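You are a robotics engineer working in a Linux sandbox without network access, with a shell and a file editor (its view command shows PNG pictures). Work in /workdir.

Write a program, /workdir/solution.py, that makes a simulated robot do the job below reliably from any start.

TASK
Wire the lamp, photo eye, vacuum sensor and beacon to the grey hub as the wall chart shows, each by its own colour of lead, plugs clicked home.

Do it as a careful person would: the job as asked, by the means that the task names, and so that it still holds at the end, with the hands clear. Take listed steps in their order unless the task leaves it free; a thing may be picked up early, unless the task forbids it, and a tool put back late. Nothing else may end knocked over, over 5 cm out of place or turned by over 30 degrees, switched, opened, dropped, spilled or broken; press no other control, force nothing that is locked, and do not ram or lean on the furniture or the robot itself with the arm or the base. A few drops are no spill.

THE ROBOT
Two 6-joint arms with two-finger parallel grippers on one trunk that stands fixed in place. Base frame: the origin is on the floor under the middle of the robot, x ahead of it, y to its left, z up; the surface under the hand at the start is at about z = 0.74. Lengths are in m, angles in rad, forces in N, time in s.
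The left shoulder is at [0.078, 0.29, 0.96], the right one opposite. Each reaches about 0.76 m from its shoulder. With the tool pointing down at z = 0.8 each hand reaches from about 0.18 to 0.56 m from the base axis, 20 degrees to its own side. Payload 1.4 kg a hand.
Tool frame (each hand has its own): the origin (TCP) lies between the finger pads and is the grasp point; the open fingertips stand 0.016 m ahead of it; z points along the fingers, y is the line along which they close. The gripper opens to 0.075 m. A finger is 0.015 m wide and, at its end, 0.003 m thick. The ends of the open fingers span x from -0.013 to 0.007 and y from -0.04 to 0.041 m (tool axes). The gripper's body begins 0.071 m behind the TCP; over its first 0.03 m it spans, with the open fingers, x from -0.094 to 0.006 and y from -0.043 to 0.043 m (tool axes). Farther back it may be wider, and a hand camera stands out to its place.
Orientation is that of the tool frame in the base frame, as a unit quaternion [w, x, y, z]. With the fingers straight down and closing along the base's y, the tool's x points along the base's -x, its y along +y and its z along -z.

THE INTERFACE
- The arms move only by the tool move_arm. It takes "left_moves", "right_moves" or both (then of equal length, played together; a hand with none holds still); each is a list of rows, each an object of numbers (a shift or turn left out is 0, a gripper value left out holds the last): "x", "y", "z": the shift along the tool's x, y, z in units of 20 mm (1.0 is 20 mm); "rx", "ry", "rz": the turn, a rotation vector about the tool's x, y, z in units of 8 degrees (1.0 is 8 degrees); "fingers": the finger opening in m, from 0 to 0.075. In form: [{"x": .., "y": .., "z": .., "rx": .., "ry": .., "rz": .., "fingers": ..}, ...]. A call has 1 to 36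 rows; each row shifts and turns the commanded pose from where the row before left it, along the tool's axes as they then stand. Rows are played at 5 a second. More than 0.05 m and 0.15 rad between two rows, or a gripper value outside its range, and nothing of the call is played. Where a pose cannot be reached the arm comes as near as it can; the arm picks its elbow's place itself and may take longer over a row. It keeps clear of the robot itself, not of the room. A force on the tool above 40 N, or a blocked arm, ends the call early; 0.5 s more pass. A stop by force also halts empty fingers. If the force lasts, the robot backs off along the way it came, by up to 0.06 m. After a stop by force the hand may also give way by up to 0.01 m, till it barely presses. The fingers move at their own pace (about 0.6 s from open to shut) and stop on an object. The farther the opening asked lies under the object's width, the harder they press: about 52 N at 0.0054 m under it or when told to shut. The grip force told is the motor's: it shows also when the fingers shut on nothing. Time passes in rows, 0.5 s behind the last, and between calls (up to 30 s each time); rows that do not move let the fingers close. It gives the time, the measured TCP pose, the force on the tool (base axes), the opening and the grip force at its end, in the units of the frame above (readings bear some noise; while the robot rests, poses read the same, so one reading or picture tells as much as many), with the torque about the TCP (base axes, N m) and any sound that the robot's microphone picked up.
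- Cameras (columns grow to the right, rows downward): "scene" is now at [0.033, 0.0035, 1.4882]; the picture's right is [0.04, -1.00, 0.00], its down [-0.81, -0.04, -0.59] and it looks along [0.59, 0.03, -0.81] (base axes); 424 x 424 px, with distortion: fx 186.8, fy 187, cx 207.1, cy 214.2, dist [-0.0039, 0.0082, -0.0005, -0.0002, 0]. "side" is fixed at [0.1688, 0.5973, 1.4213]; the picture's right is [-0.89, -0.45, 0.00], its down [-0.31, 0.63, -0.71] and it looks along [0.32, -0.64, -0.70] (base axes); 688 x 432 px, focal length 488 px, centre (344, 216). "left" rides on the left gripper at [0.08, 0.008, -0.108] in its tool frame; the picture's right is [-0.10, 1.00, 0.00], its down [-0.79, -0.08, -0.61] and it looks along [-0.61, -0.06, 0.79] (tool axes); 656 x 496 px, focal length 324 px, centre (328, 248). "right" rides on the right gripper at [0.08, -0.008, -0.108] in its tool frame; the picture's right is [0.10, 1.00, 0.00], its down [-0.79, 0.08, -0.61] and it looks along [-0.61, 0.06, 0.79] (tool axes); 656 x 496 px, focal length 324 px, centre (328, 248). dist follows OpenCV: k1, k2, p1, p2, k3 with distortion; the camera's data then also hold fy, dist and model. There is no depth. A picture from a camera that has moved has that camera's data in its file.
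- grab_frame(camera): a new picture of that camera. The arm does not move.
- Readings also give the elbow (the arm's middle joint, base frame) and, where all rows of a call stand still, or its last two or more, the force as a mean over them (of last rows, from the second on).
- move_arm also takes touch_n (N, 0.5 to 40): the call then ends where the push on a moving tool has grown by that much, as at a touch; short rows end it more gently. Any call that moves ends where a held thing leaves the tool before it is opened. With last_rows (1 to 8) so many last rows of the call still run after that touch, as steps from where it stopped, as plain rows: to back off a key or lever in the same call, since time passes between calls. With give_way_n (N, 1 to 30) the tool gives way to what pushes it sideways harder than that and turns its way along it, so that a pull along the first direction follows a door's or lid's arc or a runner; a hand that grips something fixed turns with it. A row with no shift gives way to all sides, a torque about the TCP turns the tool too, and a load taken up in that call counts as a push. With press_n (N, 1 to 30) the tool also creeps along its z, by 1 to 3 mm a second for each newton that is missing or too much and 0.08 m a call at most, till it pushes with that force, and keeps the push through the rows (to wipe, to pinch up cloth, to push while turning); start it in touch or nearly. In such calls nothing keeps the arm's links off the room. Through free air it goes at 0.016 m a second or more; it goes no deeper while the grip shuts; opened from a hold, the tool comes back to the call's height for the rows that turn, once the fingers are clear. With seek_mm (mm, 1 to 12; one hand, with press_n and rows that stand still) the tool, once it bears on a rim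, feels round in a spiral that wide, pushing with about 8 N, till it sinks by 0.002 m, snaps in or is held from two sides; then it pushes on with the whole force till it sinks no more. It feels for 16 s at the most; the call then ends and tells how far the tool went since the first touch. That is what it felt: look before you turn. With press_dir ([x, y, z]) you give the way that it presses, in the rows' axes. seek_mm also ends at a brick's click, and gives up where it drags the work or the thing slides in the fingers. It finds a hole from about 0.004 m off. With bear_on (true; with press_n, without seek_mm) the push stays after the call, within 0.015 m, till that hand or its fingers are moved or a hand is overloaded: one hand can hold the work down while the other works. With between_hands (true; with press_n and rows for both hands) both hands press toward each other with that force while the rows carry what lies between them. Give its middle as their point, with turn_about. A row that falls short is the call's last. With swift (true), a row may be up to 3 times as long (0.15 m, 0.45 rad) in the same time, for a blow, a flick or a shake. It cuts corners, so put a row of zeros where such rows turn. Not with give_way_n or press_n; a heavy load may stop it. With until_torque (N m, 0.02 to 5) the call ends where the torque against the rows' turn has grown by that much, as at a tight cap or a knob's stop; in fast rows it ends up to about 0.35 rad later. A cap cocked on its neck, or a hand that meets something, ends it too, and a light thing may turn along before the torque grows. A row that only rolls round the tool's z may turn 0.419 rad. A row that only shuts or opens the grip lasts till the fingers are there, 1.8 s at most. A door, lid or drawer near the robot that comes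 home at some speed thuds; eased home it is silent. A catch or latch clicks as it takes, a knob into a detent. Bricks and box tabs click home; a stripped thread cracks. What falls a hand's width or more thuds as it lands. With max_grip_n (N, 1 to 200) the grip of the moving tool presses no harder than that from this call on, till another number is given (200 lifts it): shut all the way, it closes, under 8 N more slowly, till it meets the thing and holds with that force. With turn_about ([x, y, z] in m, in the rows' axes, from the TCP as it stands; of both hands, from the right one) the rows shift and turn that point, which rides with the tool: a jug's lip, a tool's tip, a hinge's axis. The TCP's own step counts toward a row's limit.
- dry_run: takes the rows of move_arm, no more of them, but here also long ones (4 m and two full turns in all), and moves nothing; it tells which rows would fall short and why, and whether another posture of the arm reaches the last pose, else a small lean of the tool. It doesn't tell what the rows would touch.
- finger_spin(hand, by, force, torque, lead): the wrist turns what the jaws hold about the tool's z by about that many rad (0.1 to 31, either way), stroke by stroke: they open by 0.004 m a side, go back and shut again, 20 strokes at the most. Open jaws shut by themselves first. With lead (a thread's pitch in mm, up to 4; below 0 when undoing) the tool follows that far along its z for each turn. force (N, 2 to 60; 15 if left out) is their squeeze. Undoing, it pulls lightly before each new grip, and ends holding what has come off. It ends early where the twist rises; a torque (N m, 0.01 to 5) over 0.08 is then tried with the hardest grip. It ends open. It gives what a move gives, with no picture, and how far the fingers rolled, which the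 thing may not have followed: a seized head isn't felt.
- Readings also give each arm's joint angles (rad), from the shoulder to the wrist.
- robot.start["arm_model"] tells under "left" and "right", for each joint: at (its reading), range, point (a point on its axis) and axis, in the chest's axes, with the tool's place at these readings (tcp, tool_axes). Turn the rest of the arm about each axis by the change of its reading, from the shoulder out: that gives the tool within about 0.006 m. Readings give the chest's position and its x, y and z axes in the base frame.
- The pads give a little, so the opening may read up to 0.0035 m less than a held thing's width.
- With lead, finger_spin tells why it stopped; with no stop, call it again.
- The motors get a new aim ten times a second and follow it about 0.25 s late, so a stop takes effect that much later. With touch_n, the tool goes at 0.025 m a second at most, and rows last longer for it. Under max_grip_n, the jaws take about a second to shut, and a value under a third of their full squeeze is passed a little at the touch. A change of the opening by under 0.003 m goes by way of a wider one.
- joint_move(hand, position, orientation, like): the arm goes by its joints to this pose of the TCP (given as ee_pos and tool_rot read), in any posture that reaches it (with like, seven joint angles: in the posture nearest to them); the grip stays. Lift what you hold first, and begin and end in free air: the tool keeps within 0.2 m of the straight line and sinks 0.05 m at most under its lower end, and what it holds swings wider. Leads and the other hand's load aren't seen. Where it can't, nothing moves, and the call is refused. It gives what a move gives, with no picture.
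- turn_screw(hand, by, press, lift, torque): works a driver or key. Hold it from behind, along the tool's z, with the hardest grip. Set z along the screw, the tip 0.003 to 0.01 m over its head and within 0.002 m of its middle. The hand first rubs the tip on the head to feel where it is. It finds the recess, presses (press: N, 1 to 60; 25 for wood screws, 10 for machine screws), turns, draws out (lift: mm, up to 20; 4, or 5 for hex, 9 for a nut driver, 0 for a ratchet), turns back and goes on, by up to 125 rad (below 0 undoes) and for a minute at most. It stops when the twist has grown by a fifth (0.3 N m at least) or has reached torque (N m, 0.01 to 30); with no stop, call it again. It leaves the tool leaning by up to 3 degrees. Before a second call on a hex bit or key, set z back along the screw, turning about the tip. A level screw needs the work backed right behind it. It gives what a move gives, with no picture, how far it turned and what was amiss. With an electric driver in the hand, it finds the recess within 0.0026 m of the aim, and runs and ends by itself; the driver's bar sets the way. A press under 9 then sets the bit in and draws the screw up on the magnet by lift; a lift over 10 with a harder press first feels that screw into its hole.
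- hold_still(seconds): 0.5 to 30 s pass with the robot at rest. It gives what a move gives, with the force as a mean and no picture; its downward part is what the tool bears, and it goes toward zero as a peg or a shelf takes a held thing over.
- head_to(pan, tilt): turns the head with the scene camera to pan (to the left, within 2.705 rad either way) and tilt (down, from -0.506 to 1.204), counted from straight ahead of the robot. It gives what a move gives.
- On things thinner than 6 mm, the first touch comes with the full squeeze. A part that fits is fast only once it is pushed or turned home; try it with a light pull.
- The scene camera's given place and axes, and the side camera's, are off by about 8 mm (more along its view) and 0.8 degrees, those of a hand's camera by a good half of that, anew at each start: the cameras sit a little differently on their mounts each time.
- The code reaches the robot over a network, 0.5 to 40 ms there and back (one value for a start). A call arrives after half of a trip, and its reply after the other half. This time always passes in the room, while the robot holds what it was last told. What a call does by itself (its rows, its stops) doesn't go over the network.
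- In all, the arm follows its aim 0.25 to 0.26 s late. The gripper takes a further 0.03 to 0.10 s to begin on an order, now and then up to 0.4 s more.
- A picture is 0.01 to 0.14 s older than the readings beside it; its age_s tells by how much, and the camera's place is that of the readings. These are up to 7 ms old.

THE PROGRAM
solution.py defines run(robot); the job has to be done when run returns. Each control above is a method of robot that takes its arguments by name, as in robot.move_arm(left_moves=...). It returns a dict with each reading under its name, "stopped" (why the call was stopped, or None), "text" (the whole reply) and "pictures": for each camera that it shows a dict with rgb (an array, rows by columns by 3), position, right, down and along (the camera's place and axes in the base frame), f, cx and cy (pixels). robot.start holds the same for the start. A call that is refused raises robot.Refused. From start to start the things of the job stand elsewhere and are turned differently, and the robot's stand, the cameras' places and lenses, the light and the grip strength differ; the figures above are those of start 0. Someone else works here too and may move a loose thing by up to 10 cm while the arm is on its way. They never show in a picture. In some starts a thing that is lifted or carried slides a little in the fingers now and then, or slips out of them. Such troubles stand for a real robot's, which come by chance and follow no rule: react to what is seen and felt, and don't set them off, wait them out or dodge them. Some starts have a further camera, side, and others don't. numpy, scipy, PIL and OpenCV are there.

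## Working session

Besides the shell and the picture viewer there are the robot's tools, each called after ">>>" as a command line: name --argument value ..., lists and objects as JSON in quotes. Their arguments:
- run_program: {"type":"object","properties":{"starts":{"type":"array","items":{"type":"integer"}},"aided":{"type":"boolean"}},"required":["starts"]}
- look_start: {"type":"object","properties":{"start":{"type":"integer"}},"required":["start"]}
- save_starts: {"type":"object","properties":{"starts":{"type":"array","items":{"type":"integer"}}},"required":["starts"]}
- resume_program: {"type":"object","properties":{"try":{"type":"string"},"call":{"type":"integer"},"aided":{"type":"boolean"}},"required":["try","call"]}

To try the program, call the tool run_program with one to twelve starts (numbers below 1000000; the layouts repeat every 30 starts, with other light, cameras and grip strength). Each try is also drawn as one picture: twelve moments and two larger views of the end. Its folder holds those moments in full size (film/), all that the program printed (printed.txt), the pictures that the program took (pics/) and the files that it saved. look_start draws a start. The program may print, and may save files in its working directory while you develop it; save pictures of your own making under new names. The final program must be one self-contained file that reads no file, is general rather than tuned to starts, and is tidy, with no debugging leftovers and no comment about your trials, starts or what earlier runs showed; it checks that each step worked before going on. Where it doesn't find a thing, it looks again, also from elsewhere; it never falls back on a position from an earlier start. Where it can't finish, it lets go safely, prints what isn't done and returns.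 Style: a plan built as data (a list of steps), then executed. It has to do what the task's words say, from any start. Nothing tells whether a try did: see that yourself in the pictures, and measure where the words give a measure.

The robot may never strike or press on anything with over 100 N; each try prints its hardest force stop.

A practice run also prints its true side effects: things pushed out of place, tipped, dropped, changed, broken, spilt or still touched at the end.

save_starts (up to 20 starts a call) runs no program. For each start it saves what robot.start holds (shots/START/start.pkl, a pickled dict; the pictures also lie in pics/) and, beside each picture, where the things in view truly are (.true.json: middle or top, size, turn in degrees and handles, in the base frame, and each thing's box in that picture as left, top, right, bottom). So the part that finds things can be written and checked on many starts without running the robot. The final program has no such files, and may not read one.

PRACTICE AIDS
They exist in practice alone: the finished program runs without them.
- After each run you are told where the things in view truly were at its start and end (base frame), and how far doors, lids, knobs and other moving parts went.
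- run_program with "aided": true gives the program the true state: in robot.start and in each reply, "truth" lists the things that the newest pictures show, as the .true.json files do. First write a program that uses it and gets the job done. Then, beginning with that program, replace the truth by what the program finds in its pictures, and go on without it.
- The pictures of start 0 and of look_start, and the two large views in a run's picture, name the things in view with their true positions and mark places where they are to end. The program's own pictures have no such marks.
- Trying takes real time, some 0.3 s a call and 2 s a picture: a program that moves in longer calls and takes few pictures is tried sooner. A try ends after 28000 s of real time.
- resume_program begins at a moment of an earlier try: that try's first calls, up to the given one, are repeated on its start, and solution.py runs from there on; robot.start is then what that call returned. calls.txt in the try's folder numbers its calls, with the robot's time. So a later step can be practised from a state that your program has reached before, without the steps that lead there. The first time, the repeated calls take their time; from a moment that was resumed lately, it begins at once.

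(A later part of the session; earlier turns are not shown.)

View /tmp/m.png

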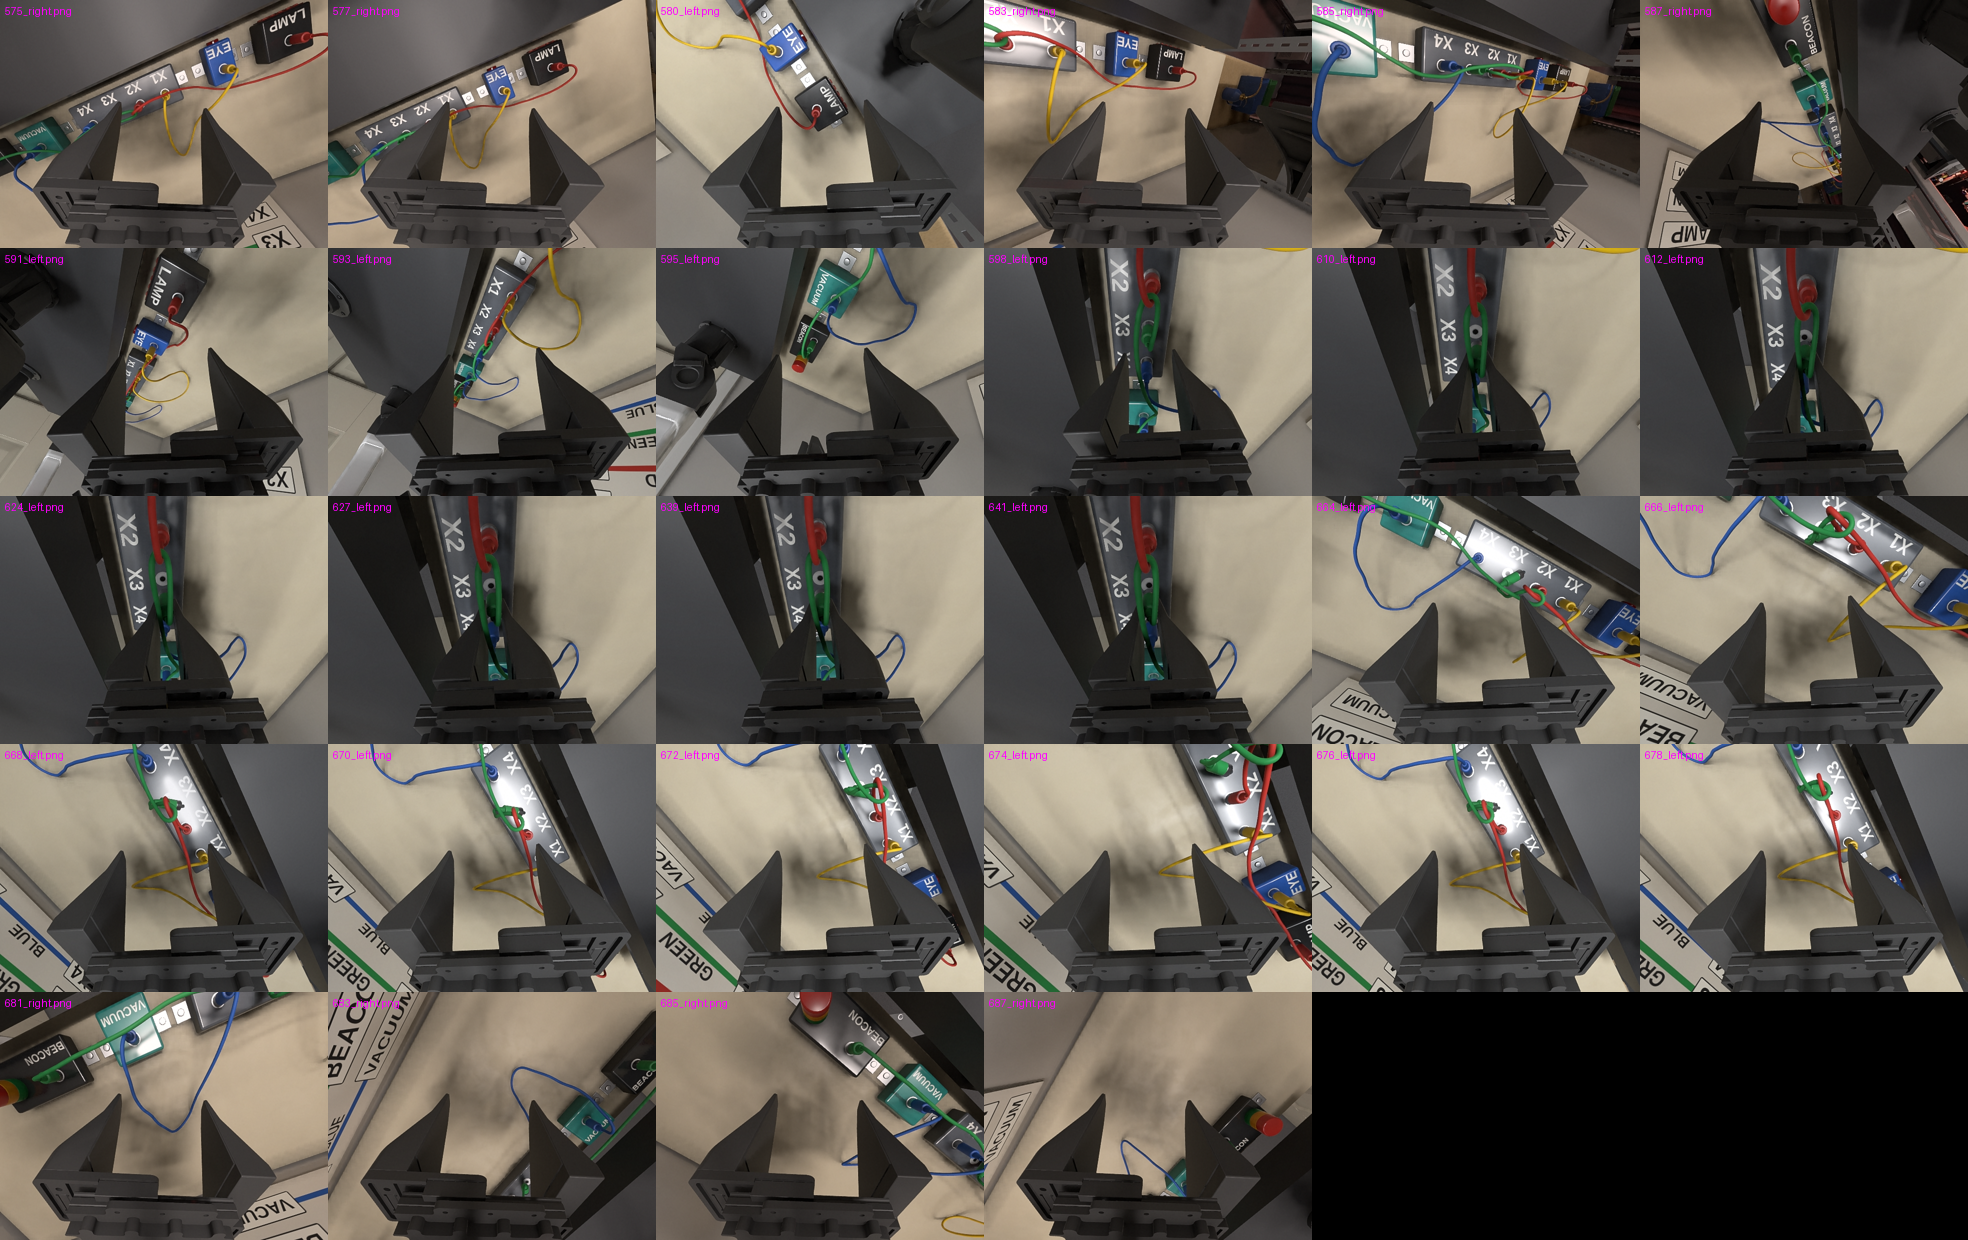

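```bash
cd /workdir; cat src/d_arm.py
```

```text
# ---------------------------------------------------------------- the arms

STIFFNESS = np.array([75.0, 75.0, 75.0, 20.0, 20.0, 8.0])
FRICTION = np.array([0.002, 0.008, 0.004, 0.002, 0.002, 0.003])
ROW_SHIFT, ROW_TURN, MOST_ROWS = 0.02, np.radians(8), 36
GRIP_RANGE = (0.0105, 0.015)
WALL_GAP, BULKY = 0.011, BALL_RADII > 0.025
CLEAR_SIGHT = unit(np.array([-0.33, 0.0, 0.944]))


class Arm:
    """One arm. Poses and joint angles are true ones unless they are called readings or aims."""

    def __init__(self, robot, hand, bench):
        self.robot, self.hand, self.bench = robot, hand, bench
        self.calibration = bench.calibration
        self.reply = robot.start
        self.aim, self.astray = self.reading(), False
        self.wound = np.zeros(6)
        self.other = None
        self.held = self.gripped = None
        self.setbacks, self.dice = 0, np.random.default_rng(0)
        self.wall_gap = WALL_GAP

    def reading(self):
        w, x, y, z = self.reply[f"{self.hand}_tool_rot"]
        return np.array(self.reply[f"{self.hand}_ee_pos"]), Rotation.from_quat([x, y, z, w]).as_matrix()

    @property
    def width(self):
        return self.reply[f"{self.hand}_width"]

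    @property
    def force(self):
        return np.array(self.reply.get(f"{self.hand}_mean force", self.reply[f"{self.hand}_force"]))

    @property
    def lag(self):
        return norm(self.aim[0] - self.reading()[0])

    @property
    def pose(self):
        return self.calibration.poses(self.hand, inverse(self.hand, *self.reading()), self.calibration.state)[0]

    @property
    def joints(self):
        return self.joints_for(*self.pose)

    def joints_for(self, p, R):
        return inverse(self.hand, p - R @ self.calibration.tool_shift(self.hand), R)

    def readings_at(self, q):
        return q - self.calibration.joint_error(self.hand, q)

    def aim_for(self, q):
        return forward(self.hand, self.readings_at(q))

    def sprung(self, readings, push, point):
        """The joint aims with which the joints' springs push down at a point that is given in tool axes."""
        p, R, points, axes = chain(self.hand, readings)
        torque = np.cross(axes, (p + R @ point)[..., None, :] - points) @ (-push * UP)
        return np.clip(readings + torque / STIFFNESS, JOINT_LOW, JOINT_HIGH)

    def margin(self, q):
        offsets = self.calibration.state[Calibration.PART[self.hand]][:6]
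        return np.minimum(joint_margin(q), joint_margin(q - offsets))

    def effort(self, q):
        """A cost for postures: the way there, joints near their limits, a straight elbow, and variety after setbacks."""
        margin = self.margin(q)
        cost = 0.15 * norm(q - self.joints) + 3 * np.maximum(0.25 - margin, 0) + 3 * np.maximum(0.9 - q[..., 2], 0)
        return np.where(margin > 0.07, cost + 0.3 * min(self.setbacks, 4) * self.dice.random(cost.shape), np.inf)

    def room(self, q, width, travelling=False):
        """The gap between each ball of the arm and what stands round it."""
        return self.bench.distance(arm_balls(self.hand, q, width), travelling) - BALL_RADII

    def fits(self, p, R):
        """Whether the camera, the wrist and the forearm are in the clear with the tool at this pose."""
        return self.room(self.joints_for(p, R), self.width)[BULKY].min() > 0.004

    def off_wall(self, q):
        """The posture, drawn toward the robot as far as it takes to keep the arm off the wall."""
        depths = self.bench.from_hub(arm_balls(self.hand, q, self.width))[:, 0] + BALL_RADII
        p, R = forward(self.hand, q)
        return inverse(self.hand, p - [max(depths[BULKY].max() + self.wall_gap - WALL_BEHIND, 0), 0, 0], R)

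    def travel_gap(self, q, width):
        mine, theirs = arm_balls(self.hand, q, width), arm_balls(self.other.hand, self.other.joints, self.other.width)
        return np.minimum(self.bench.distance(mine, True) - BALL_RADII, gaps_between(mine, theirs)).min(-1)

    def listen(self, reply):
        for line in re.findall("^heard.*", reply["text"], re.MULTILINE):
            self.bench.heard.update(re.findall("snap|pop", line))
        if "leant on" in reply["text"]:
            self.wall_gap = min(self.wall_gap + WALL_GAP, 3 * WALL_GAP)
        return reply

    def play(self, aims, width=None, rest=0):
        """Send the tool through these aims, one to a row."""
        aims = [self.aim, *aims]
        aims += aims[-1:] * rest
        for first in range(0, len(aims) - 1, MOST_ROWS):
            p, R = map(np.array, zip(*aims[first:first + MOST_ROWS + 1]))
            back = np.swapaxes(R[:-1], 1, 2)
            steps = np.c_[apply(back, np.diff(p, axis=0)) / ROW_SHIFT, rotvec(back @ R[1:]) / ROW_TURN].round(9)
            rows = [dict(zip(("x", "y", "z", "rx", "ry", "rz"), step)) for step in steps.tolist()]
            if width is not None:
                rows[0]["fingers"] = float(width)
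            try:
                self.reply = self.other.reply = self.listen(self.robot.move_arm(**{f"{self.hand}_moves": rows}))
            except self.robot.Refused as refusal:
                raise Setback(str(refusal)) from refusal
            if self.reply["stopped"]:
                self.aim, self.astray = self.reading(), True
                raise Setback(self.reply["stopped"])
            if short := re.search(r"row (\d+):.*?short by ([\d.]+) m", self.reply["text"]):
                row = int(short[1])
                self.aim, self.astray = (p[row] - float(short[2]) * unit(p[row] - p[row - 1]), R[row]), True
                raise OutOfReach(f"the {self.hand} arm cannot go on")
            self.aim = p[-1], R[-1]
            for step in np.diff(inverse(self.hand, p, R), axis=0):
                self.wound = np.clip(self.wound + step, -FRICTION, FRICTION)

    def anchor(self):
        """Rows are relative, and the robot drops what it cannot reach of them; so agree on the aim afresh."""
        if not self.astray:
            return
        aim, told = self.reading(), [list(self.reply[f"{self.hand}_{name}"]) for name in ("ee_pos", "tool_rot", "joint angles")]
        with suppress(self.robot.Refused):
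            reply = self.robot.joint_move(hand=self.hand, position=told[0], orientation=told[1], like=told[2])
            self.reply = self.other.reply = self.listen(reply)
            self.aim, self.astray, self.wound = aim, False, np.zeros(6)
        if self.lag > 0.02 and norm(self.force) < 6:
            self.aim = self.reading()

    def follow(self, path, step, width=None, rest=0):
        """Play a dense path of aims in rows no longer than `step`."""
        p, R = path
        turns = norm(rotvec(np.swapaxes(R[:-1], 1, 2) @ R[1:]))
        swings = abs(np.diff(inverse(self.hand, p, R), axis=0)).max(-1)
        length = np.cumsum(np.maximum.reduce([norm(np.diff(p, axis=0)) / step, turns / 0.12, swings / (4 * step + 0.03)]))
        marks = np.linspace(0, length[-1], int(length[-1]) + 2)[1:-1]
        self.play([(p[i], R[i]) for i in [*np.searchsorted(length, marks) + 1, -1]], width, rest)

    def aim_at(self, p, R, step=0.012, width=None, rest=0):
        share = np.linspace(0, 1, 300)[:, None]
        before, axes = self.aim
        self.follow((before + share * (p - before), axes @ turn(share * rotvec(axes.T @ R))), step, width, rest)

    def slide(self, p, R, step=0.012, width=None, rest=0):
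        """Move the tool in a straight line."""
        self.aim_at(*self.aim_for(self.off_wall(self.joints_for(p, R))), step, width, rest)

    def sweep(self, poses):
        self.play([self.aim_for(self.joints_for(*pose)) for pose in poses])

    def shift(self, offset, step=0.012, rest=0):
        self.aim_at(self.aim[0] + offset, self.aim[1], step, rest=rest)

    def draw(self, poses, most_lag):
        """Slide through these poses while there is room and nothing holds the hand back; tell how many it has got to."""
        for count, pose in enumerate(poses):
            if not self.fits(*pose):
                return count
            self.slide(*pose)
            if norm((self.aim[0] - self.reading()[0]) * [1, 1, 0.5]) > most_lag:
                return count
        return len(poses)

    def settle(self, p, R, tolerance, way, slack, steps=6):
        """Lead the aim on until the soft joints have brought the tool to this pose, within `slack` along the way."""
        wanted, axes = self.aim_for(self.joints_for(p, R))
        force = self.force
        for _ in range(steps):
            at, turned = self.reading()
            miss, twist = wanted - at, rotvec(axes @ turned.T)
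            miss -= way * (miss @ way if abs(miss @ way) < slack else np.copysign(slack / 2, miss @ way))
            if norm(miss) < tolerance and norm(twist) < 0.025:
                return
            step = inverse(self.hand, at + miss, turn(0.8 * twist) @ turned) - inverse(self.hand, at, turned)
            unwinding = np.where(abs(step) > 0.002, np.copysign(FRICTION, step) - self.wound, 0)
            gain = 1.0 if norm(miss) > 0.006 else 0.85
            self.aim_at(*forward(self.hand, inverse(self.hand, *self.aim) + gain * step + unwinding), 0.008)
            if self.lag > 0.025 or norm(self.force - force) > 18 or "leant on" in self.reply["text"]:
                self.aim_at(*self.reading())
                raise Setback(f"the {self.hand} hand is held back")

    def route(self, goal, width):
        """A path of joint angles that keeps clear: straight for the tool or the joints, bent aside if need be."""
        start = self.joints
        need = min(0.02, self.travel_gap(np.array([start, goal]), width).min() - 0.003)

        def path(straight, bend, count):
            share = np.linspace(0, 1, count)[:, None]
            p, R = forward(self.hand, start + share * (goal - start))
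            p = p + straight * (p[0] + share * (p[-1] - p[0]) - p)
            return inverse(self.hand, p + np.minimum(1, 2 * np.sin(np.pi * share)) * bend, R)

        lowest = (arm_balls(self.hand, path(1, 0, 6)[1:-1], width)[..., 2] - BALL_RADII).min()
        lift = np.clip(OVER_LEADS - lowest, 0, min(0.06, 0.15 * norm(goal - start)))
        bends = np.transpose(grid([0, 0.05, -0.05, 0.11], [0, 0.08, -0.08], sorted({0, lift, 0.03, 0.07, 0.13})))
        least_margin = min(0.05, self.margin(np.array([start, goal])).min() - 0.01)
        for bend, straight in itertools.product(bends[np.argsort(norm(bends - lift * UP))], (1, 0.5, 0)):
            q = path(straight, bend, 40)
            if self.margin(q).min() > least_margin and self.travel_gap(q, width).min() > need:
                return path(straight, bend, 900)
        raise Setback(f"no clear way for the {self.hand} arm")

    def travel(self, goal, width=None, rest=1):
        self.anchor()
        p, R = self.aim_for(self.route(self.off_wall(goal), max(self.width, width or 0)))
        fade = np.linspace(1, 0, len(p))[:, None]
        path = p + fade * (self.aim[0] - p[0]), turn(fade * rotvec(self.aim[1] @ R[0].T)) @ R
        self.follow(path, 0.025 if self.held else 0.038, width, rest)
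        if self.lag > 0.025:
            self.follow((path[0][::-1], path[1][::-1]), 0.025, rest=2)
            self.astray, self.setbacks = True, max(self.setbacks, 2)
            raise Setback(f"the {self.hand} hand is held back")

    def grip(self, width):
        self.play([], width, rest=3)

    def take(self, plug):
        """Close on a plug that is at this pose, and tell whether the fingers hold just that."""
        local = plug.seen_from(*self.pose)
        self.grip(0)
        if GRIP_RANGE[0] < self.width < GRIP_RANGE[1]:
            self.held = self.gripped = Plug(plug.colour, local.centre * [1, 0, 1], unit(local.axis * [1, 0, 1]))
        return self.held is not None

    def check_held(self, view):
        """Tell whether the plug shows between the fingers, and measure how it sits: as gripped, unless it has clearly slid."""
        if self.width < GRIP_RANGE[0]:
            raise Setback("the plug has left the fingers")
        p, R = view.tool
        slide, sink, tip = grid(np.arange(-9, 10) * 0.0015, np.arange(-4, 5) * 0.0015, np.arange(-8, 9) * 0.08)
        tipped = turn(np.outer(tip, [0, 1, 0]))
        axes = tipped @ self.gripped.axis
        centres = PAD + tipped @ (self.gripped.centre - PAD) + slide[:, None] * axes + sink[:, None] * np.cross(axes, [0, 1, 0])
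        scores = plug_scores(view, self.held.colour, p + centres @ R.T, axes @ R.T, 0.0011)
        scores -= 5 * abs(slide) + 15 * abs(sink) + 0.3 * abs(tip)
        near, far = (Plug(self.held.colour, centres[k], axes[k]).moved(p, R)
                     for k in (np.argmax(scores - (tip != 0) - (abs(slide) > 0.005)), scores.argmax()))
        plug, share = fit_plug(view, near, self.gripped.moved(p, R), R, [0.0015, 0.0003, 0.0015], [0.02, 0.006, 0.02])
        if share < 0.85:
            slid, better = fit_plug(view, far, far, R, [0.0015, 0.0003, 0.0015], [0.08, 0.006, 0.08])
            end_on = slid.axis @ unit(slid.centre - view.place) > 0.975
            needed = 0.5 if share < 0.28 else 1 if end_on else 0.7 if share < 0.5 else 0.88
            if better > max(share + 0.15, needed):
                plug, share, self.gripped = slid, better, slid.seen_from(p, R)
        if share > 0.5:
            self.held = plug.seen_from(p, R)
        return share > 0.5

    def park(self, lift=0):
        place = np.array([0.28 + lift / 2, -0.35 * SIDE[self.hand], 0.98 + lift])
        goal = inverse(self.hand, place, turn([0, -6 * lift, 0]) @ FINGERS_DOWN)
        if norm(goal - self.joints) > 0.2:
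            self.travel(goal, rest=0)

    def exert(self, push, point):
        self.astray = True
        with suppress(Setback):
            self.aim_at(*forward(self.hand, self.sprung(inverse(self.hand, *self.reading()), push, point)), 0.007, rest=2)

    def rub(self, p, R, reach, point):
        """Lead the tool round this pose in a spiral at its present height, pushing down lightly."""
        share = np.r_[0, 0, np.linspace(0.25, 1, 32), 0, 0]
        places = p * [1, 1, 0] + self.pose[0][2] * UP + reach * share[:, None] * heading(9 * np.pi * share)
        aims = list(zip(*forward(self.hand, self.sprung(self.readings_at(self.joints_for(places, R)), 5, point))))
        with suppress(OutOfReach):
            self.aim_at(*aims[0])
            self.play(aims)

    def picture(self):
        return self.listen(self.robot.grab_frame(camera=self.hand))["pictures"][self.hand]

    def look(self, learn=False):
        """Take a picture; with `learn`, the rings in it first improve the calibration."""
        picture, calibration = self.picture(), self.calibration
        place, axes = nominal_mount(self.hand)
        R = picture_axes(picture) @ axes.T
        q = inverse(self.hand, picture["position"] - R @ place, R)
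        tool, camera = calibration.poses(self.hand, q, calibration.state)
        view = View(picture, *camera)
        view.hide_hand(*tool, self.width)

        def add(rings):
            calibration.add(self.hand, q, view.focal, rings)
            view.tool, (view.place, view.axes) = calibration.poses(self.hand, q, calibration.state)

        if learn and self.sighting_count() < 5:
            if not (rings := calibration.match(self.hand, q, view)):
                return view
            add(rings)
            calibration.sightings.pop()
        if learn:
            found = [find_ring(view, socket, 0.008) for socket in calibration.sockets.values()]
            if rings := {k: view.project(ring) - view.middle for k, ring in enumerate(found) if ring is not None}:
                add(rings)
        return view

    def sighting_count(self):
        return sum(sighting[0] == self.hand for sighting in self.calibration.sightings)

    def viewpoints(self, target, distances, leans):
        """Postures in the clear from which the camera sees the target."""
        distance, lean, toward, roll = grid(distances, leans, np.arange(8) * np.pi / 4, np.arange(12) * np.pi / 6)
        level = turn([0, np.arcsin(-CLEAR_SIGHT[0]), 0]) @ FINGERS_DOWN
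        R = turn(heading(toward) * lean[:, None]) @ turn(roll[:, None] * UP) @ level
        p = target - distance[:, None] * (R @ CLEAR_SIGHT) - R @ nominal_mount(self.hand)[0]
        q = self.joints_for(p, R)
        good = np.flatnonzero((self.margin(q) > 0.12) & ((lean > 0) | (toward == 0)))
        good = good[self.travel_gap(q[good], OPEN) > (0.025 if self.sighting_count() > 3 else 0.045)]
        if not len(good):
            raise Setback(f"the {self.hand} camera cannot get a view")
        return q[good]

    def best_viewpoint(self, target, distance, sight, like=None):
        """The cost and the posture for looking at a place about along `sight`, if wanted with tool axes like the given ones."""
        q = self.viewpoints(target, [distance, distance + 0.04], [0, 0.2, 0.4, 0.65])
        R = forward(self.hand, q)[1]
        askew = norm(R @ CLEAR_SIGHT - sight)
        cost = self.effort(q) + 2 * askew + 2 * askew ** 2
        if like is not None:
            cost += 1.2 * norm(rotvec(like.T @ R))
        return cost.min(), q[cost.argmin()]

    def look_at(self, target, distance, sight, like=None):
        self.other.park()
        self.travel(self.best_viewpoint(target, distance, sight, like)[1], OPEN)
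        return self.look(learn=True)
```

```bash
cd /workdir; cat src/c_world.py; cat dev/hook.py; cat dev/resume.py; cat dev/mkres.py
```

```text
# ---------------------------------------------------------------- the bench

# The bolted row, from the hub's middle: each socket's offset along y and its height over the table.
ROW = {"lamp": (0.3, 0.04), "eye": (0.185, 0.04), "X1": (0.075, 0.0325), "X2": (0.025, 0.0325),
       "X3": (-0.025, 0.0325), "X4": (-0.075, 0.0325), "vacuum": (-0.19, 0.0365), "beacon": (-0.307, 0.0305)}
# How far the housing under a socket reaches to the right and to the left.
HOUSINGS = {"lamp": (0.04, 0.04), "eye": (0.023, 0.023), "X2": (0.126, 0.076), "vacuum": (0.034, 0.034),
            "beacon": (0.086, 0.036)}
TOWER = np.array([-0.012, -0.055, 0.0])
WALL_BEHIND, EDGE_BEFORE, WALL_RIGHT, SHELF_LEFT = 0.305, 0.07, 0.59, 0.52
PLATFORM_EDGE = np.array([0.158, 0.0, 0.85])
PLATFORM = ([-0.3, -0.445, 0.785], PLATFORM_EDGE + [0.005, 0.445, 0.008])
HEAD_POLE = ([-0.1, -0.07, 0.8], [0.08, 0.07, 1.7])
TRAVEL_FLOOR, OVER_LEADS = 0.8, 0.87
LEAD_REACH, LOOP_LENGTH, LOOP_HEIGHT = 0.29, 0.37, 0.8


class Calibration:
    """Estimates the sockets' places together with each arm's errors from sightings of the rings.

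    An arm has six joint offsets, six sags under load, a shift of its tool and a turn of its camera.
    """

    ARM_MEAN = np.r_[[0] * 9, [0.01] * 3, [0] * 6]
    ARM_SPREAD = np.r_[[0.035] * 6, 1e-5, 0.002, 0.003, 0.01, 0.015, 0.03, [0.0015] * 3, [0.003] * 3]
    JOINT_PLAY, PIXEL_NOISE = 0.0025, 0.4
    PART = {"left": slice(0, 18), "right": slice(18, 36)}

    def __init__(self):
        row = np.array([[0.33, 0.04 + y, TABLE + z] for y, z in ROW.values()])
        swing = np.cross(UP, row - row.mean(0)).ravel()
        self.spread = np.diag(np.r_[self.ARM_SPREAD, self.ARM_SPREAD, [0.002, 0.002, 0.0015] * len(ROW)] ** 2)
        self.spread[36:, 36:] += np.tile(np.diag([0.12, 0.1, 0.001]) ** 2, (len(ROW), len(ROW)))
        self.spread[36:, 36:] += 0.02 ** 2 * np.outer(swing, swing)
        self.prior = np.r_[self.ARM_MEAN, self.ARM_MEAN, row.ravel()]
        self.prior_weight = np.linalg.inv(self.spread)
        self.state = self.prior.copy()
        self.mounts = {hand: nominal_mount(hand) for hand in SIDE}
        self.sightings = []

    @property
    def sockets(self):
        return dict(zip(ROW, self.state[36:].reshape(-1, 3)))

    def joint_error(self, hand, q):
        errors = self.state[self.PART[hand]]
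        return errors[:6] + errors[6:12] * gravity_torque(hand, q)

    def tool_shift(self, hand):
        return self.state[self.PART[hand]][12:15]

    def poses(self, hand, q, state):
        """The true poses of the tool and its camera at these joint readings."""
        errors = state[..., self.PART[hand]]
        p, R = forward(hand, q + errors[..., :6] + errors[..., 6:12] * gravity_torque(hand, q))
        p, carrier = p + apply(R, errors[..., 12:15]), R @ turn(errors[..., 15:])
        return (p, R), (p + carrier @ self.mounts[hand][0], carrier @ self.mounts[hand][1])

    def predict(self, hand, q, focal):
        """Where the rings show from the picture's middle, how that varies with the state, and its noise."""
        states = self.state + 1e-6 * np.eye(len(self.state) + 1, len(self.state), -1)
        place, axes = self.poses(hand, q, states)[1]
        local = (states[:, 36:].reshape(len(states), -1, 3) - place[:, None]) @ axes
        pixels = (focal * local[..., :2] / np.maximum(local[..., 2:], 0.02)).reshape(len(states), -1)
        J = (pixels[1:] - pixels[0]).T / 1e-6
        play = self.JOINT_PLAY * J[:, self.PART[hand]][:, :6]
        return pixels[0], J, play @ play.T + self.PIXEL_NOISE ** 2 * np.eye(len(J))

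    def match(self, hand, q, view):
        """Tell which ring in the picture is which socket; empty unless one reading is clearly the best."""
        spots = ring_spots(view) - view.middle
        expected, J, noise = self.predict(hand, q, view.focal)
        spread = J @ self.spread @ J.T + noise
        spread += np.diag(2 + 5e-4 * np.diag(spread))

        def surprise(pairs):
            rows = pixel_rows(pairs)
            miss = spots[list(pairs.values())].ravel() - expected[rows]
            return miss @ np.linalg.solve(spread[np.ix_(rows, rows)], miss)

        near = np.flatnonzero(norm(expected.reshape(-1, 2)) < 2 * view.focal)
        options = [pair for pair in itertools.product(near, range(len(spots))) if surprise(dict([pair])) < 16]
        readings = []
        for seed in options:
            pairs = dict([seed])
            while more := [{**pairs, k: j} for k, j in options if k not in pairs and j not in pairs.values()]:
                grown = min(more, key=surprise)
                if surprise(grown) > surprise(pairs) + 14:
                    break
                pairs = grown
            readings.append((12 * len(pairs) - surprise(pairs), pairs))
        merit, best = max(readings, key=lambda reading: reading[0], default=(0, {}))
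        rival = max((other for other, pairs in readings if not pairs.items() & best.items()), default=0)
        return {k: spots[j] for k, j in best.items()} if len(best) >= 3 and merit > rival + 7 else {}

    def add(self, hand, q, focal, rings):
        self.sightings.append((hand, q, focal, pixel_rows(rings), np.ravel(list(rings.values()))))
        for _ in range(4 if len(self.sightings) < 25 else 1):
            weight, pull = self.prior_weight.copy(), self.prior_weight @ (self.prior - self.state)
            for *shot, rows, seen in self.sightings:
                expected, J, noise = self.predict(*shot)
                miss, trust = seen - expected[rows], np.linalg.inv(noise[np.ix_(rows, rows)])
                trust /= np.sqrt(1 + miss @ trust @ miss / (3 * len(rows)))
                weight += J[rows].T @ trust @ J[rows]
                pull += J[rows].T @ trust @ miss
            self.spread = np.linalg.inv(weight)
            self.state = self.state + self.spread @ pull


def pixel_rows(rings):
    return [2 * ring + k for ring in rings for k in (0, 1)]


@dataclass
class Bench:
    """What is known of the bench: the row, the plugs that stand in it, and what was last seen and heard."""
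    calibration: Calibration = field(default_factory=Calibration)
    chart: dict = field(default_factory=dict)
    plugged: dict = field(default_factory=dict)
    lying: list = field(default_factory=list)
    views: list = field(default_factory=list)
    overhung: list = field(default_factory=list)
    heard: Counter = field(default_factory=Counter)

    @property
    def sockets(self):
        return self.calibration.sockets

    @property
    def hub(self):
        return (self.sockets["X2"] + self.sockets["X3"]) / 2

    @property
    def standoff(self):
        """How far the row is from the robot's platform."""
        return self.hub[0] - PLATFORM_EDGE[0]

    @property
    def cramped(self):
        """Whether a loop of lead that falls toward the robot can come to rest on it."""
        return self.standoff < LOOP_LENGTH / 2

    def partner(self, name):
        """The socket that this one is to be wired to."""
        return next(end for ends in self.chart.values() if name in ends for end in ends if end != name)

    def span(self, name):
        return self.sockets[self.partner(name)] - self.sockets[name]

    def narrow(self, name):
        """Whether this socket is so near its partner that their lead stands in a tall loop."""
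        return norm(self.span(name)) < LOOP_LENGTH / 2

    def from_hub(self, points):
        """How far points are behind the hub, and to its left along the row."""
        left = unit((self.sockets["lamp"] - self.sockets["beacon"]) * [1, 1, 0])
        return (points - self.hub) @ np.transpose([np.cross(left, UP), left])

    def housing_distance(self, points, names=HOUSINGS):
        return np.minimum.reduce([box_distance(points - self.sockets[name], [-0.047, -HOUSINGS[name][0], -0.1],
                                               [0.023, HOUSINGS[name][1], 0]) for name in names])

    def tower_distance(self, points):
        foot = self.sockets["beacon"] + TOWER
        return segment_distance(points, foot, foot + 0.065 * UP) - 0.018

    def plugged_distance(self, points, height=0.04):
        gaps = [segment_distance(points, self.sockets[name], self.sockets[name] + height * UP) for name in self.plugged]
        return np.minimum.reduce(gaps + [np.ones(points.shape[:-1])]) - BODY_RADIUS

    def distance(self, points, travelling=False):
        """How far points are from all that is fixed, the table aside. Travel also keeps over the leads."""
        gaps = [box_distance(points, *PLATFORM), box_distance(points, *HEAD_POLE)]
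        gaps += [segment_distance(points - arm_base(hand), -0.11 * UP, 0.03 * UP) - 0.064 for hand in SIDE]
        if not self.calibration.sightings:
            return np.minimum.reduce(gaps + [points[..., 2] - 0.85, 0.51 - points[..., 0], 0.46 - abs(points[..., 1])])
        gaps += [-box_distance(self.from_hub(points), [-1, -WALL_RIGHT], [WALL_BEHIND, SHELF_LEFT]), self.tower_distance(points)]
        if travelling:
            return np.minimum.reduce(gaps + [points[..., 2] - TRAVEL_FLOOR, self.plugged_distance(points, 0.05) - 0.023])
        return np.minimum.reduce(gaps + [self.housing_distance(points), self.plugged_distance(points)])

    def in_the_open(self, view, places):
        """Whether places are on the table, with nothing coloured that is fixed between them and the camera."""
        sight = places[:, None] + unit(view.place - places)[:, None] * np.arange(-0.01, 0.2, 0.005)[:, None]
        gaps = [self.housing_distance(sight, ("lamp", "eye", "vacuum")) + 0.003,
                self.tower_distance(sight), self.plugged_distance(sight) - 0.003]
        on_table = box_distance(self.from_hub(places), [-EDGE_BEFORE, -WALL_RIGHT], [WALL_BEHIND + 0.01, 0.47]) < 0
        return on_table & (np.minimum.reduce(gaps).min(1) > 0)

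    def plug_places(self, view, colour):
        places = thick_places(view, colour)
        return places[self.in_the_open(view, places)]

    def note(self, view):
        """Bring what is known of the loose plugs up to date, and give those that this view shows."""
        self.views = self.views[-11:] + [view]
        seen = [plug for colour in COLOURS for plug in find_lying(view, colour, self.plug_places(view, colour))]
        kept = [old for old in self.lying if all(norm(old.centre - new.centre) > 0.012 for new in seen)
                and self.covered(old.centre + 0.004 * CIRCLE, [old.colour]).any()]
        self.lying = []
        for colour in COLOURS:
            loose = 2 - list(self.plugged.values()).count(colour)
            self.lying += [plug for plug in seen + kept if plug.colour == colour][:loose]
        self.overhung = [self.under_loop(colour) for colour in self.chart if list(self.plugged.values()).count(colour) == 2]
        return seen

    def under_loop(self, colour):
        """Places over which a connected lead hangs, or that it encloses with the row."""
        ends = np.array([self.sockets[name] + PLUG_TOP for name in self.chart[colour]])
        middle = ends.mean(0) * [1, 1, 0] + LOOP_HEIGHT * UP
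        places = middle + np.transpose(grid(np.arange(0.04, 0.2, 0.003), np.arange(-0.2, 0.2, 0.003), [0]))
        places = places[(norm(places[:, None] - ends).sum(1) < LOOP_LENGTH) & self.covered(places, [colour])]
        return np.linspace(middle + 0 * places, places, 12).reshape(-1, 3)

    def overhang(self, place):
        """From 0 to 1, how likely fingers that come down on this place are to pass through a loop."""
        gap = min((norm((under - place)[:, :2]).min(initial=1) for under in self.overhung), default=1)
        return np.interp(gap, [0.008, 0.03], [1, 0])

    def note_unplugged(self, name):
        """An empty socket accounts for one of the pops that were heard."""
        del self.plugged[name]
        self.heard -= Counter(pop=1)

    def covered(self, points, colours=COLOURS):
        """Whether a lead lay at each of these points when it was last in sight."""
        answer = np.zeros(points.shape[:-1], bool)
        for view in self.views:
            pixels = view.project(points)
            shown = (sample(view.free, pixels, 0) > 0) & (unit(view.place - points)[..., 2] > 0.5)
            answer = np.where(shown, sum(sample(view.mask[colour], pixels, 0) for colour in colours) > 0, answer)
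        return answer

    def lying_distance(self, points, apart_from):
        """How far points are from the loose plugs, save the one at the given place."""
        gaps = [segment_distance(points, plug.centre - 0.009 * plug.axis, plug.centre + 0.02 * plug.axis)
                for plug in self.lying if norm(plug.centre - apart_from) > 0.006]
        return np.minimum.reduce(gaps + [np.ones(points.shape[:-1])]) - BODY_RADIUS

    def within_reach(self, colour, centres, axes):
        """Whether the lead is long enough for its loose plug to be at these poses."""
        fixed = [self.sockets[name] + 0.08 * UP for name, lead in self.plugged.items() if lead == colour]
        return norm(centres - 0.06 * axes - fixed[0]) < LEAD_REACH if fixed else np.ones(centres.shape[:-1], bool)


# ======== dev hooks
import sys, time, traceback, functools, pickle
np.set_printoptions(precision=4, suppress=True, linewidth=200)
sys.stdout=open('log.txt','w',buffering=1)
G={'truth':None,'n':0,'t':0,'t0':time.time(),'depth':0}
WR=open('wrench.txt','w',buffering=1)
def L(*a): print('%4d %5.0f %5.0f '%(G['n'],G['t'],time.time()-G['t0'])+'  '*G['depth'],*a)
def mm(v): return np.round(np.asarray(v)*1000,1)
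def fmt(a):
    if isinstance(a,Arm): return a.hand
    if isinstance(a,(str,dict)): return str(a)
    if isinstance(a,(float,np.floating)): return '%.3f'%a
    if isinstance(a,np.ndarray) and a.size<7: return str(a.round(3))
    return '.'
def trace(cls,name):
    f=getattr(cls,name)
    def g(self,*a,**k):
        L('>',name,*map(fmt,a)); G['depth']+=1
        try: return f(self,*a,**k)
        finally: G['depth']-=1
    setattr(cls,name,g)
for n in 'find_row calibrate pick put_down pass_over seat let_go connect search drag inspect read_chart recover press_again tidy swing_away wind_away hang_out'.split():
    if hasattr(Wiring,n): trace(Wiring,n)
def after(obj,name,cb):
    isd=isinstance(obj,dict); f=obj[name] if isd else getattr(obj,name)
    def g(*a,**k):
        r=f(*a,**k); cb(r,*a,**k); return r
    if isd: obj[name]=g
    else: setattr(obj,name,g)
def terr(plug):
    T=[t for t in G['truth'] or [] if t['name']==plug.colour+' plug']
    if not T: return ''
    c=plug.centre+0.003*plug.axis; t=min(T,key=lambda t:norm(c-t['centre']))
    return 'err %s tilt %.0f/%s'%(mm(c-t['centre']).round(),np.degrees(np.arccos(-plug.axis[2])),t.get('tilt'))
def draw(view,plug,tag,ok=True):
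    im=view.rgb.copy(); u=view.project(plug.centre).round().astype(int); o=np.clip(u-70,0,[656-140,496-140]); im=cv2.resize(im[o[1]:o[1]+140,o[0]:o[0]+140],None,fx=3,fy=3,interpolation=cv2.INTER_CUBIC)
    for a in list(plug_outline(view,plug.centre,plug.axis)[0])+[view.project(plug.centre+PIN_END*plug.axis)]: cv2.circle(im,tuple(np.round((a-o)*3+1).astype(int).tolist()),2,(255,255,255) if ok else (255,0,255),-1)
    cv2.putText(im,'%d %s'%(G['n'],tag),(4,16),0,.5,(255,255,255)); cv2.imwrite('d%04d_%s.jpg'%(G['n'],tag),im[:,:,::-1])
def cb_fit(r,view,start,prior,frame,ps,as_):
    if start is not prior or as_[0]<.2:
        G['fit']=r; draw(view,r[0],'fit',r[1]>.45); L('fit share %.2f'%r[1],'moved',mm(r[0].centre-prior.centre),terr(r[0]),'SLID' if start is prior else '')
        pickle.dump(('fit',G['n'],prior.__dict__,r[0].__dict__,r[1]),PK); PK.flush()
after(globals(),'fit_plug',cb_fit)
PK=open('views.pkl','wb')
def cb_look(v,a,learn=False): pickle.dump(('view',G['n'],a.hand,v.place,v.axes,v.tool,a.width,G['truth'],a.calibration.state,dict(a.bench.plugged)),PK); PK.flush()
after(Arm,'look',cb_look)
after(globals(),'fit_mount',lambda r,h,s:L('mount',mm(r[0][0]-nominal_mount(h)[0]),'share %.2f'%r[1]))
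after(Arm,'check_held',lambda r,arm,v:L('held',arm.hand,'a %.1f s %.1f off %.1f w %.1f'%(np.degrees(held_angle(arm.held)),1000*(PAD-arm.held.centre)@arm.held.axis,1000*np.cross(arm.held.axis,PAD-arm.held.centre)[1],arm.width*1000)))
def cb_ly(r,s,v):
    if G.get('col'): L('seen',''.join(p.colour[0] for p in r),*['%s yaw %.0f oh %.1f %s'%(p.centre.round(3),np.degrees(np.arctan2(p.axis[1],p.axis[0])),s.overhang(p.centre+.01*p.axis),terr(p)) for p in r if p.colour==G['col']])
after(Bench,'note',cb_ly)
_hov=Wiring.hover
def hov(g): L('grasp',g.arm.hand,'cost %.1f s %.1f open %.0f a %.0f roll %.0f'%(g.cost,g.along*1000,g.opening*1000,np.degrees(g.angle),np.degrees(g.roll)),g.plug.centre.round(3),'oh %.1f'%g.arm.bench.overhang(g.plug.centre+.01*g.plug.axis)); _hov(g)
Wiring.hover=staticmethod(hov)
after(Wiring,'read_chart',lambda r,s:L('chart',s.bench.chart))
_adv=Wiring.advance
def adv(s,c,*a): G['col']=c; return _adv(s,c,*a)
Wiring.advance=adv
after(Arm,'exert',lambda r,a,f,p:L('exert','%.1f'%(0-f),'F',a.force.round(1),'pin',mm(a.pose[0]+a.pose[1]@p-min(a.bench.sockets.values(),key=lambda s:norm(s-a.pose[0]))),'tilt %.1f'%np.degrees(np.arccos(-(a.pose[1]@a.held.axis)[2]))))
after(Arm,'grip',lambda r,a,w:L('grip',a.hand,'w %.1f'%(a.width*1000),'F',a.force.round(1),'at',a.pose[0].round(3),'z',a.pose[1][:,2].round(2)) if w==0 else 0)
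_anc=Arm.anchor
def anc(a):
    if a.astray: lag=a.lag; p=a.reading()[0]; _anc(a); L('anchor',a.hand,'lag',mm(lag),'moved',mm(a.reading()[0]-p),'REFUSED' if a.astray else '')
Arm.anchor=anc
after(Arm,'rub',lambda r,a,p,R,x,c:L('rub','F',a.force.round(1),'pin',mm(a.pose[0]+a.pose[1]@c+PIN_LENGTH*UP-min(a.bench.sockets.values(),key=lambda s:norm(s-a.pose[0])))))
def cb_cal(r,s,h):
    c=s.bench.calibration; x=c.state[c.PART[h]]; L('cal',np.degrees(x[:6]).round(1),np.degrees(x[7:12]).round(2),mm(x[12:15]),np.degrees(x[15:]).round(2),'hub',s.bench.hub,[len(x[3])//2 for x in c.sightings])
after(Wiring,'calibrate',cb_cal)
def endaim(a,rows):
    p,R=a.aim
    for r in rows: p=p+R@np.array([r.get(c,0) for c in 'xyz'])*.02; R=R@turn(np.array([r.get('r'+c,0) for c in 'xyz'])*np.radians(8))
    return p,R
CAP=1200
_set=Arm.settle; FR=FRICTION.copy(); ST=open('settle.txt','w',buffering=1)
def settle(a,p,R,tol,way,slack,steps=6):
    n=G['n']; m0=p-a.pose[0]; _set(a,p,R,tol,way,slack,steps); m=p-a.pose[0]
    print(n,G['n']-n,tol*1000+(steps%6)*10,mm(norm(m0)),mm(norm(m-way*(m@way))),mm(m@way),file=ST)
Arm.settle=settle
class Spy:
    def __init__(s,r): s.r=r; s.start=r.start; s.Refused=r.Refused
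    def __getattr__(s,n):
        def f(**k):
            if G['n']>=CAP or time.time()-G['t0']>2400: raise KeyboardInterrupt
            r=getattr(s.r,n)(**k); G['n']+=1; G['t']=r.get('time',G['t'])
            if n=='grab_frame': G['truth']=r.get('truth')
            else:
                x=[l for l in r['text'].split('\n') if not l.startswith(('left_','right_','left joints','right joints','time','chest','head','stops so','hardest press'))]
                if x: L('TEXT',x)
                for a in G['job'].arms:
                    if a.hand+'_moves' in k: print(G['n'],SIDE[a.hand],*r[a.hand+'_joint angles'],*inverse(a.hand,*endaim(a,k[a.hand+'_moves'])).round(4),*r.get(a.hand+'_mean force',r[a.hand+'_force']),*r[a.hand+'_wrist_torque'],r[a.hand+'_width'],file=WR)
            return r
        return f
after(Wiring,'__init__',lambda r,s,robot:G.update(job=s))
_run=run
def run(robot):
    try: _run(Spy(robot))
    except BaseException: traceback.print_exc(file=sys.stdout)
    L('END',G['job'].missing(),G['job'].bench.plugged); cb_cal(0,G['job'],'left'); cb_cal(0,G['job'],'right'); L(mm(np.array(list(G['job'].bench.sockets.values()))-G['job'].bench.hub).T)
after(Wiring,'loops_on_robot',lambda r,s:L('on robot',*[(c,mm(p).round()) for c,p in r]))
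after(Arm,'draw',lambda r,a,pl,w=None:L('draw',mm(a.aim[0]-a.reading()[0]),a.hand,r,'of',len(pl),'at',a.pose[0].round(3),'x',a.pose[1][:,0].round(2),'F',a.force.round(1)))
_tw=Wiring.twist
def tw(a,x):
    L('> twist',a.hand,'%.0f'%np.degrees(x)); _tw(a,x); L('twisted F',a.force.round(1),'T',a.reply[a.hand+'_wrist_torque'],'lag',mm(a.lag))
Wiring.twist=staticmethod(tw)
def side():
    if 'side' in G['job'].arms[0].robot.start['pictures'] or G.get('side'):
        try: G['job'].arms[0].robot.grab_frame(camera='side')
        except Exception: pass
SIDEPICS=False
after(Wiring,'seat',lambda *a: SIDEPICS and side())
after(Wiring,'inspect',lambda r,s:L('rises',*['%s %.1f'%(n,1000*x) for n,x in r.items()]))
after(globals(),'plug_rise',lambda r,v,c,s:r is not None and L('rise',c,'%.3f'%s[1],'%.1f'%(1000*r),unit(s-v.place).round(1)))
_wp=Wiring.wipe
def wp(a,p,R,b): L('> wipe',a.hand,'%.1f'%b); _wp(a,p,R,b)
Wiring.wipe=staticmethod(wp)


# ======== dev resume
def restore(robot):
    job=Wiring(robot); c=job.bench.calibration
    c.state=np.array(SAVED['state']); c.prior=c.state.copy(); c.spread=np.eye(len(c.state))*1e-7; c.prior_weight=np.linalg.inv(c.spread)
    c.mounts={h:(np.array(a),np.array(b)) for h,(a,b) in SAVED['mounts'].items()}
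    q=inverse('left',np.array([.3,.1,.95]),FINGERS_DOWN); c.sightings=[('left',q,324,[4,5],c.predict('left',q,324)[0][4:6])]
    Arm.sighting_count=lambda s:10
    job.bench.plugged=dict(SAVED['plugged']); job.bench.chart={'red':('X2','lamp'),'yellow':('X1','eye'),'green':('X3','beacon'),'blue':('X4','vacuum')}
    return job
def _run(robot):
    job=restore(robot); PLAN(job)
from vw import *
run,call=sys.argv[1],int(sys.argv[2]); R=[r for r in recs(run) if r[1]<=call]; M={}
for r in R:
    c=bench(r).calibration; car=r[5][1]@sol.turn(c.state[c.PART[r[2]]][15:]); M[r[2]]=((car.T@(r[3]-r[5][0])).tolist(),(car.T@r[4]).tolist())
open('/tmp/saved.py','w').write('\nSAVED=%r\n'%dict(state=R[-1][8].tolist(),mounts=M,plugged=R[-1][9])+'def PLAN(job): '+sys.argv[3]+'\n')
```

```bash
cd /workdir; for s in 412 413 414 415 416 417 418 419 420 421 422 423; do echo "== $s $(tail -1 runs/059_start$s/calls.txt)"; uniq -c runs/059_start$s/printed.txt; done; grep -n joint_move runs/059_start417/calls.txt | tr '\n' ';'; ls runs/059_start417/pics/*.png | sed 's/.*\///; s/.png//' | tr '\n' ' '
```

```text
== 412 593 826.9 s move_arm
      1 setback: the right hand is held back
== 413 552 763.1 s move_arm
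== 414 577 785.8 s move_arm
== 415 689 954.3 s move_arm
      3 setback: the left fingers did not close on the plug alone
      1 setback: the left hand is held back
== 416 590 815.3 s move_arm
      1 setback: the fingers have come down on something
== 417 857 1200.5 s move_arm
      1 setback: the fingers have come down on something
      5 setback: the right hand is held back
      1 setback: the red plug is no longer where it was
      1 setback: the right hand is held back
      1 setback: the green plug is no longer where it was
      3 setback: the right hand is held back
== 418 718 963.0 s move_arm
      1 setback: the fingers did not close on the red plug alone
      2 setback: the fingers did not close on the green plug alone
      1 setback: the right hand is held back
== 419 775 1030.7 s move_arm
      6 setback: the left hand is held back
      4 setback: the green lead offers no hold
== 420 620 858.8 s move_arm
== 421 562 753.2 s move_arm
== 422 604 845.4 s move_arm
== 423 767 1073.9 s move_arm
      1 setback: the left arm cannot go on
      2 setback: the yellow plug is no longer where it was
231:231 362.4 s joint_move;328:328 511.6 s joint_move;398:398 606.9 s joint_move;461:461 691.1 s joint_move;618:618 881.1 s joint_move;695:695 981.7 s joint_move;744:744 1045.8 s joint_move;796:796 1114.6 s joint_move;839:839 1176.4 s joint_move;000_left 000_right 000_scene 000_side 004_left 008_right 012_left 017_right 019_right 021_right 024_right 026_right 029_right 032_right 034_right 037_right 039_right 042_right 044_right 049_left 051_left 054_left 056_left 059_left 061_left 064_left 066_left 069_left 071_left 074_left 076_left 079_left 081_left 084_left 088_right 091_right 104_left 108_right 112_right 124_left 128_right 132_right 145_left 149_right 152_right 167_left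 171_right 174_right 190_left 193_left 199_left 207_left 211_right 214_right 223_right 225_right 230_left 232_left 234_left 251_left 253_left 269_left 273_right 276_right 287_left 290_right 293_right 299_left 302_left 313_left 321_left 324_right 327_right 339_right 341_right 345_left 356_left 358_left 372_left 376_right 379_right 392_right 394_right 398_left 400_left 403_left 413_left 415_left 420_right 431_right 433_right 447_left 450_left 460_left 468_left 471_left 477_left 479_left 483_right 496_right 498_right 512_left 515_left 525_left 527_left 531_right 547_right 555_right 567_right 569_right 576_right 589_right 591_right 595_right 612_right 615_right 623_right 625_right 630_left 643_left 645_left 647_left 649_left 673_left 676_left 684_left 691_left 694_right 698_right 710_right 712_right 716_left 718_left 720_left 732_left 734_left 752_left 754_left 757_left 765_left 767_left 771_right 773_right 786_right 788_right 802_right 805_left 808_left 819_left 821_left 826_right 828_right 840_right 842_right 855_right 857_right 859_right 861_right 863_right 866_left 868_left 870_left 874_right 876_right 879_left 881_left 883_left 886_left 900_right 902_right 904_right 906_right 908_right 911_left 913_left 
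```

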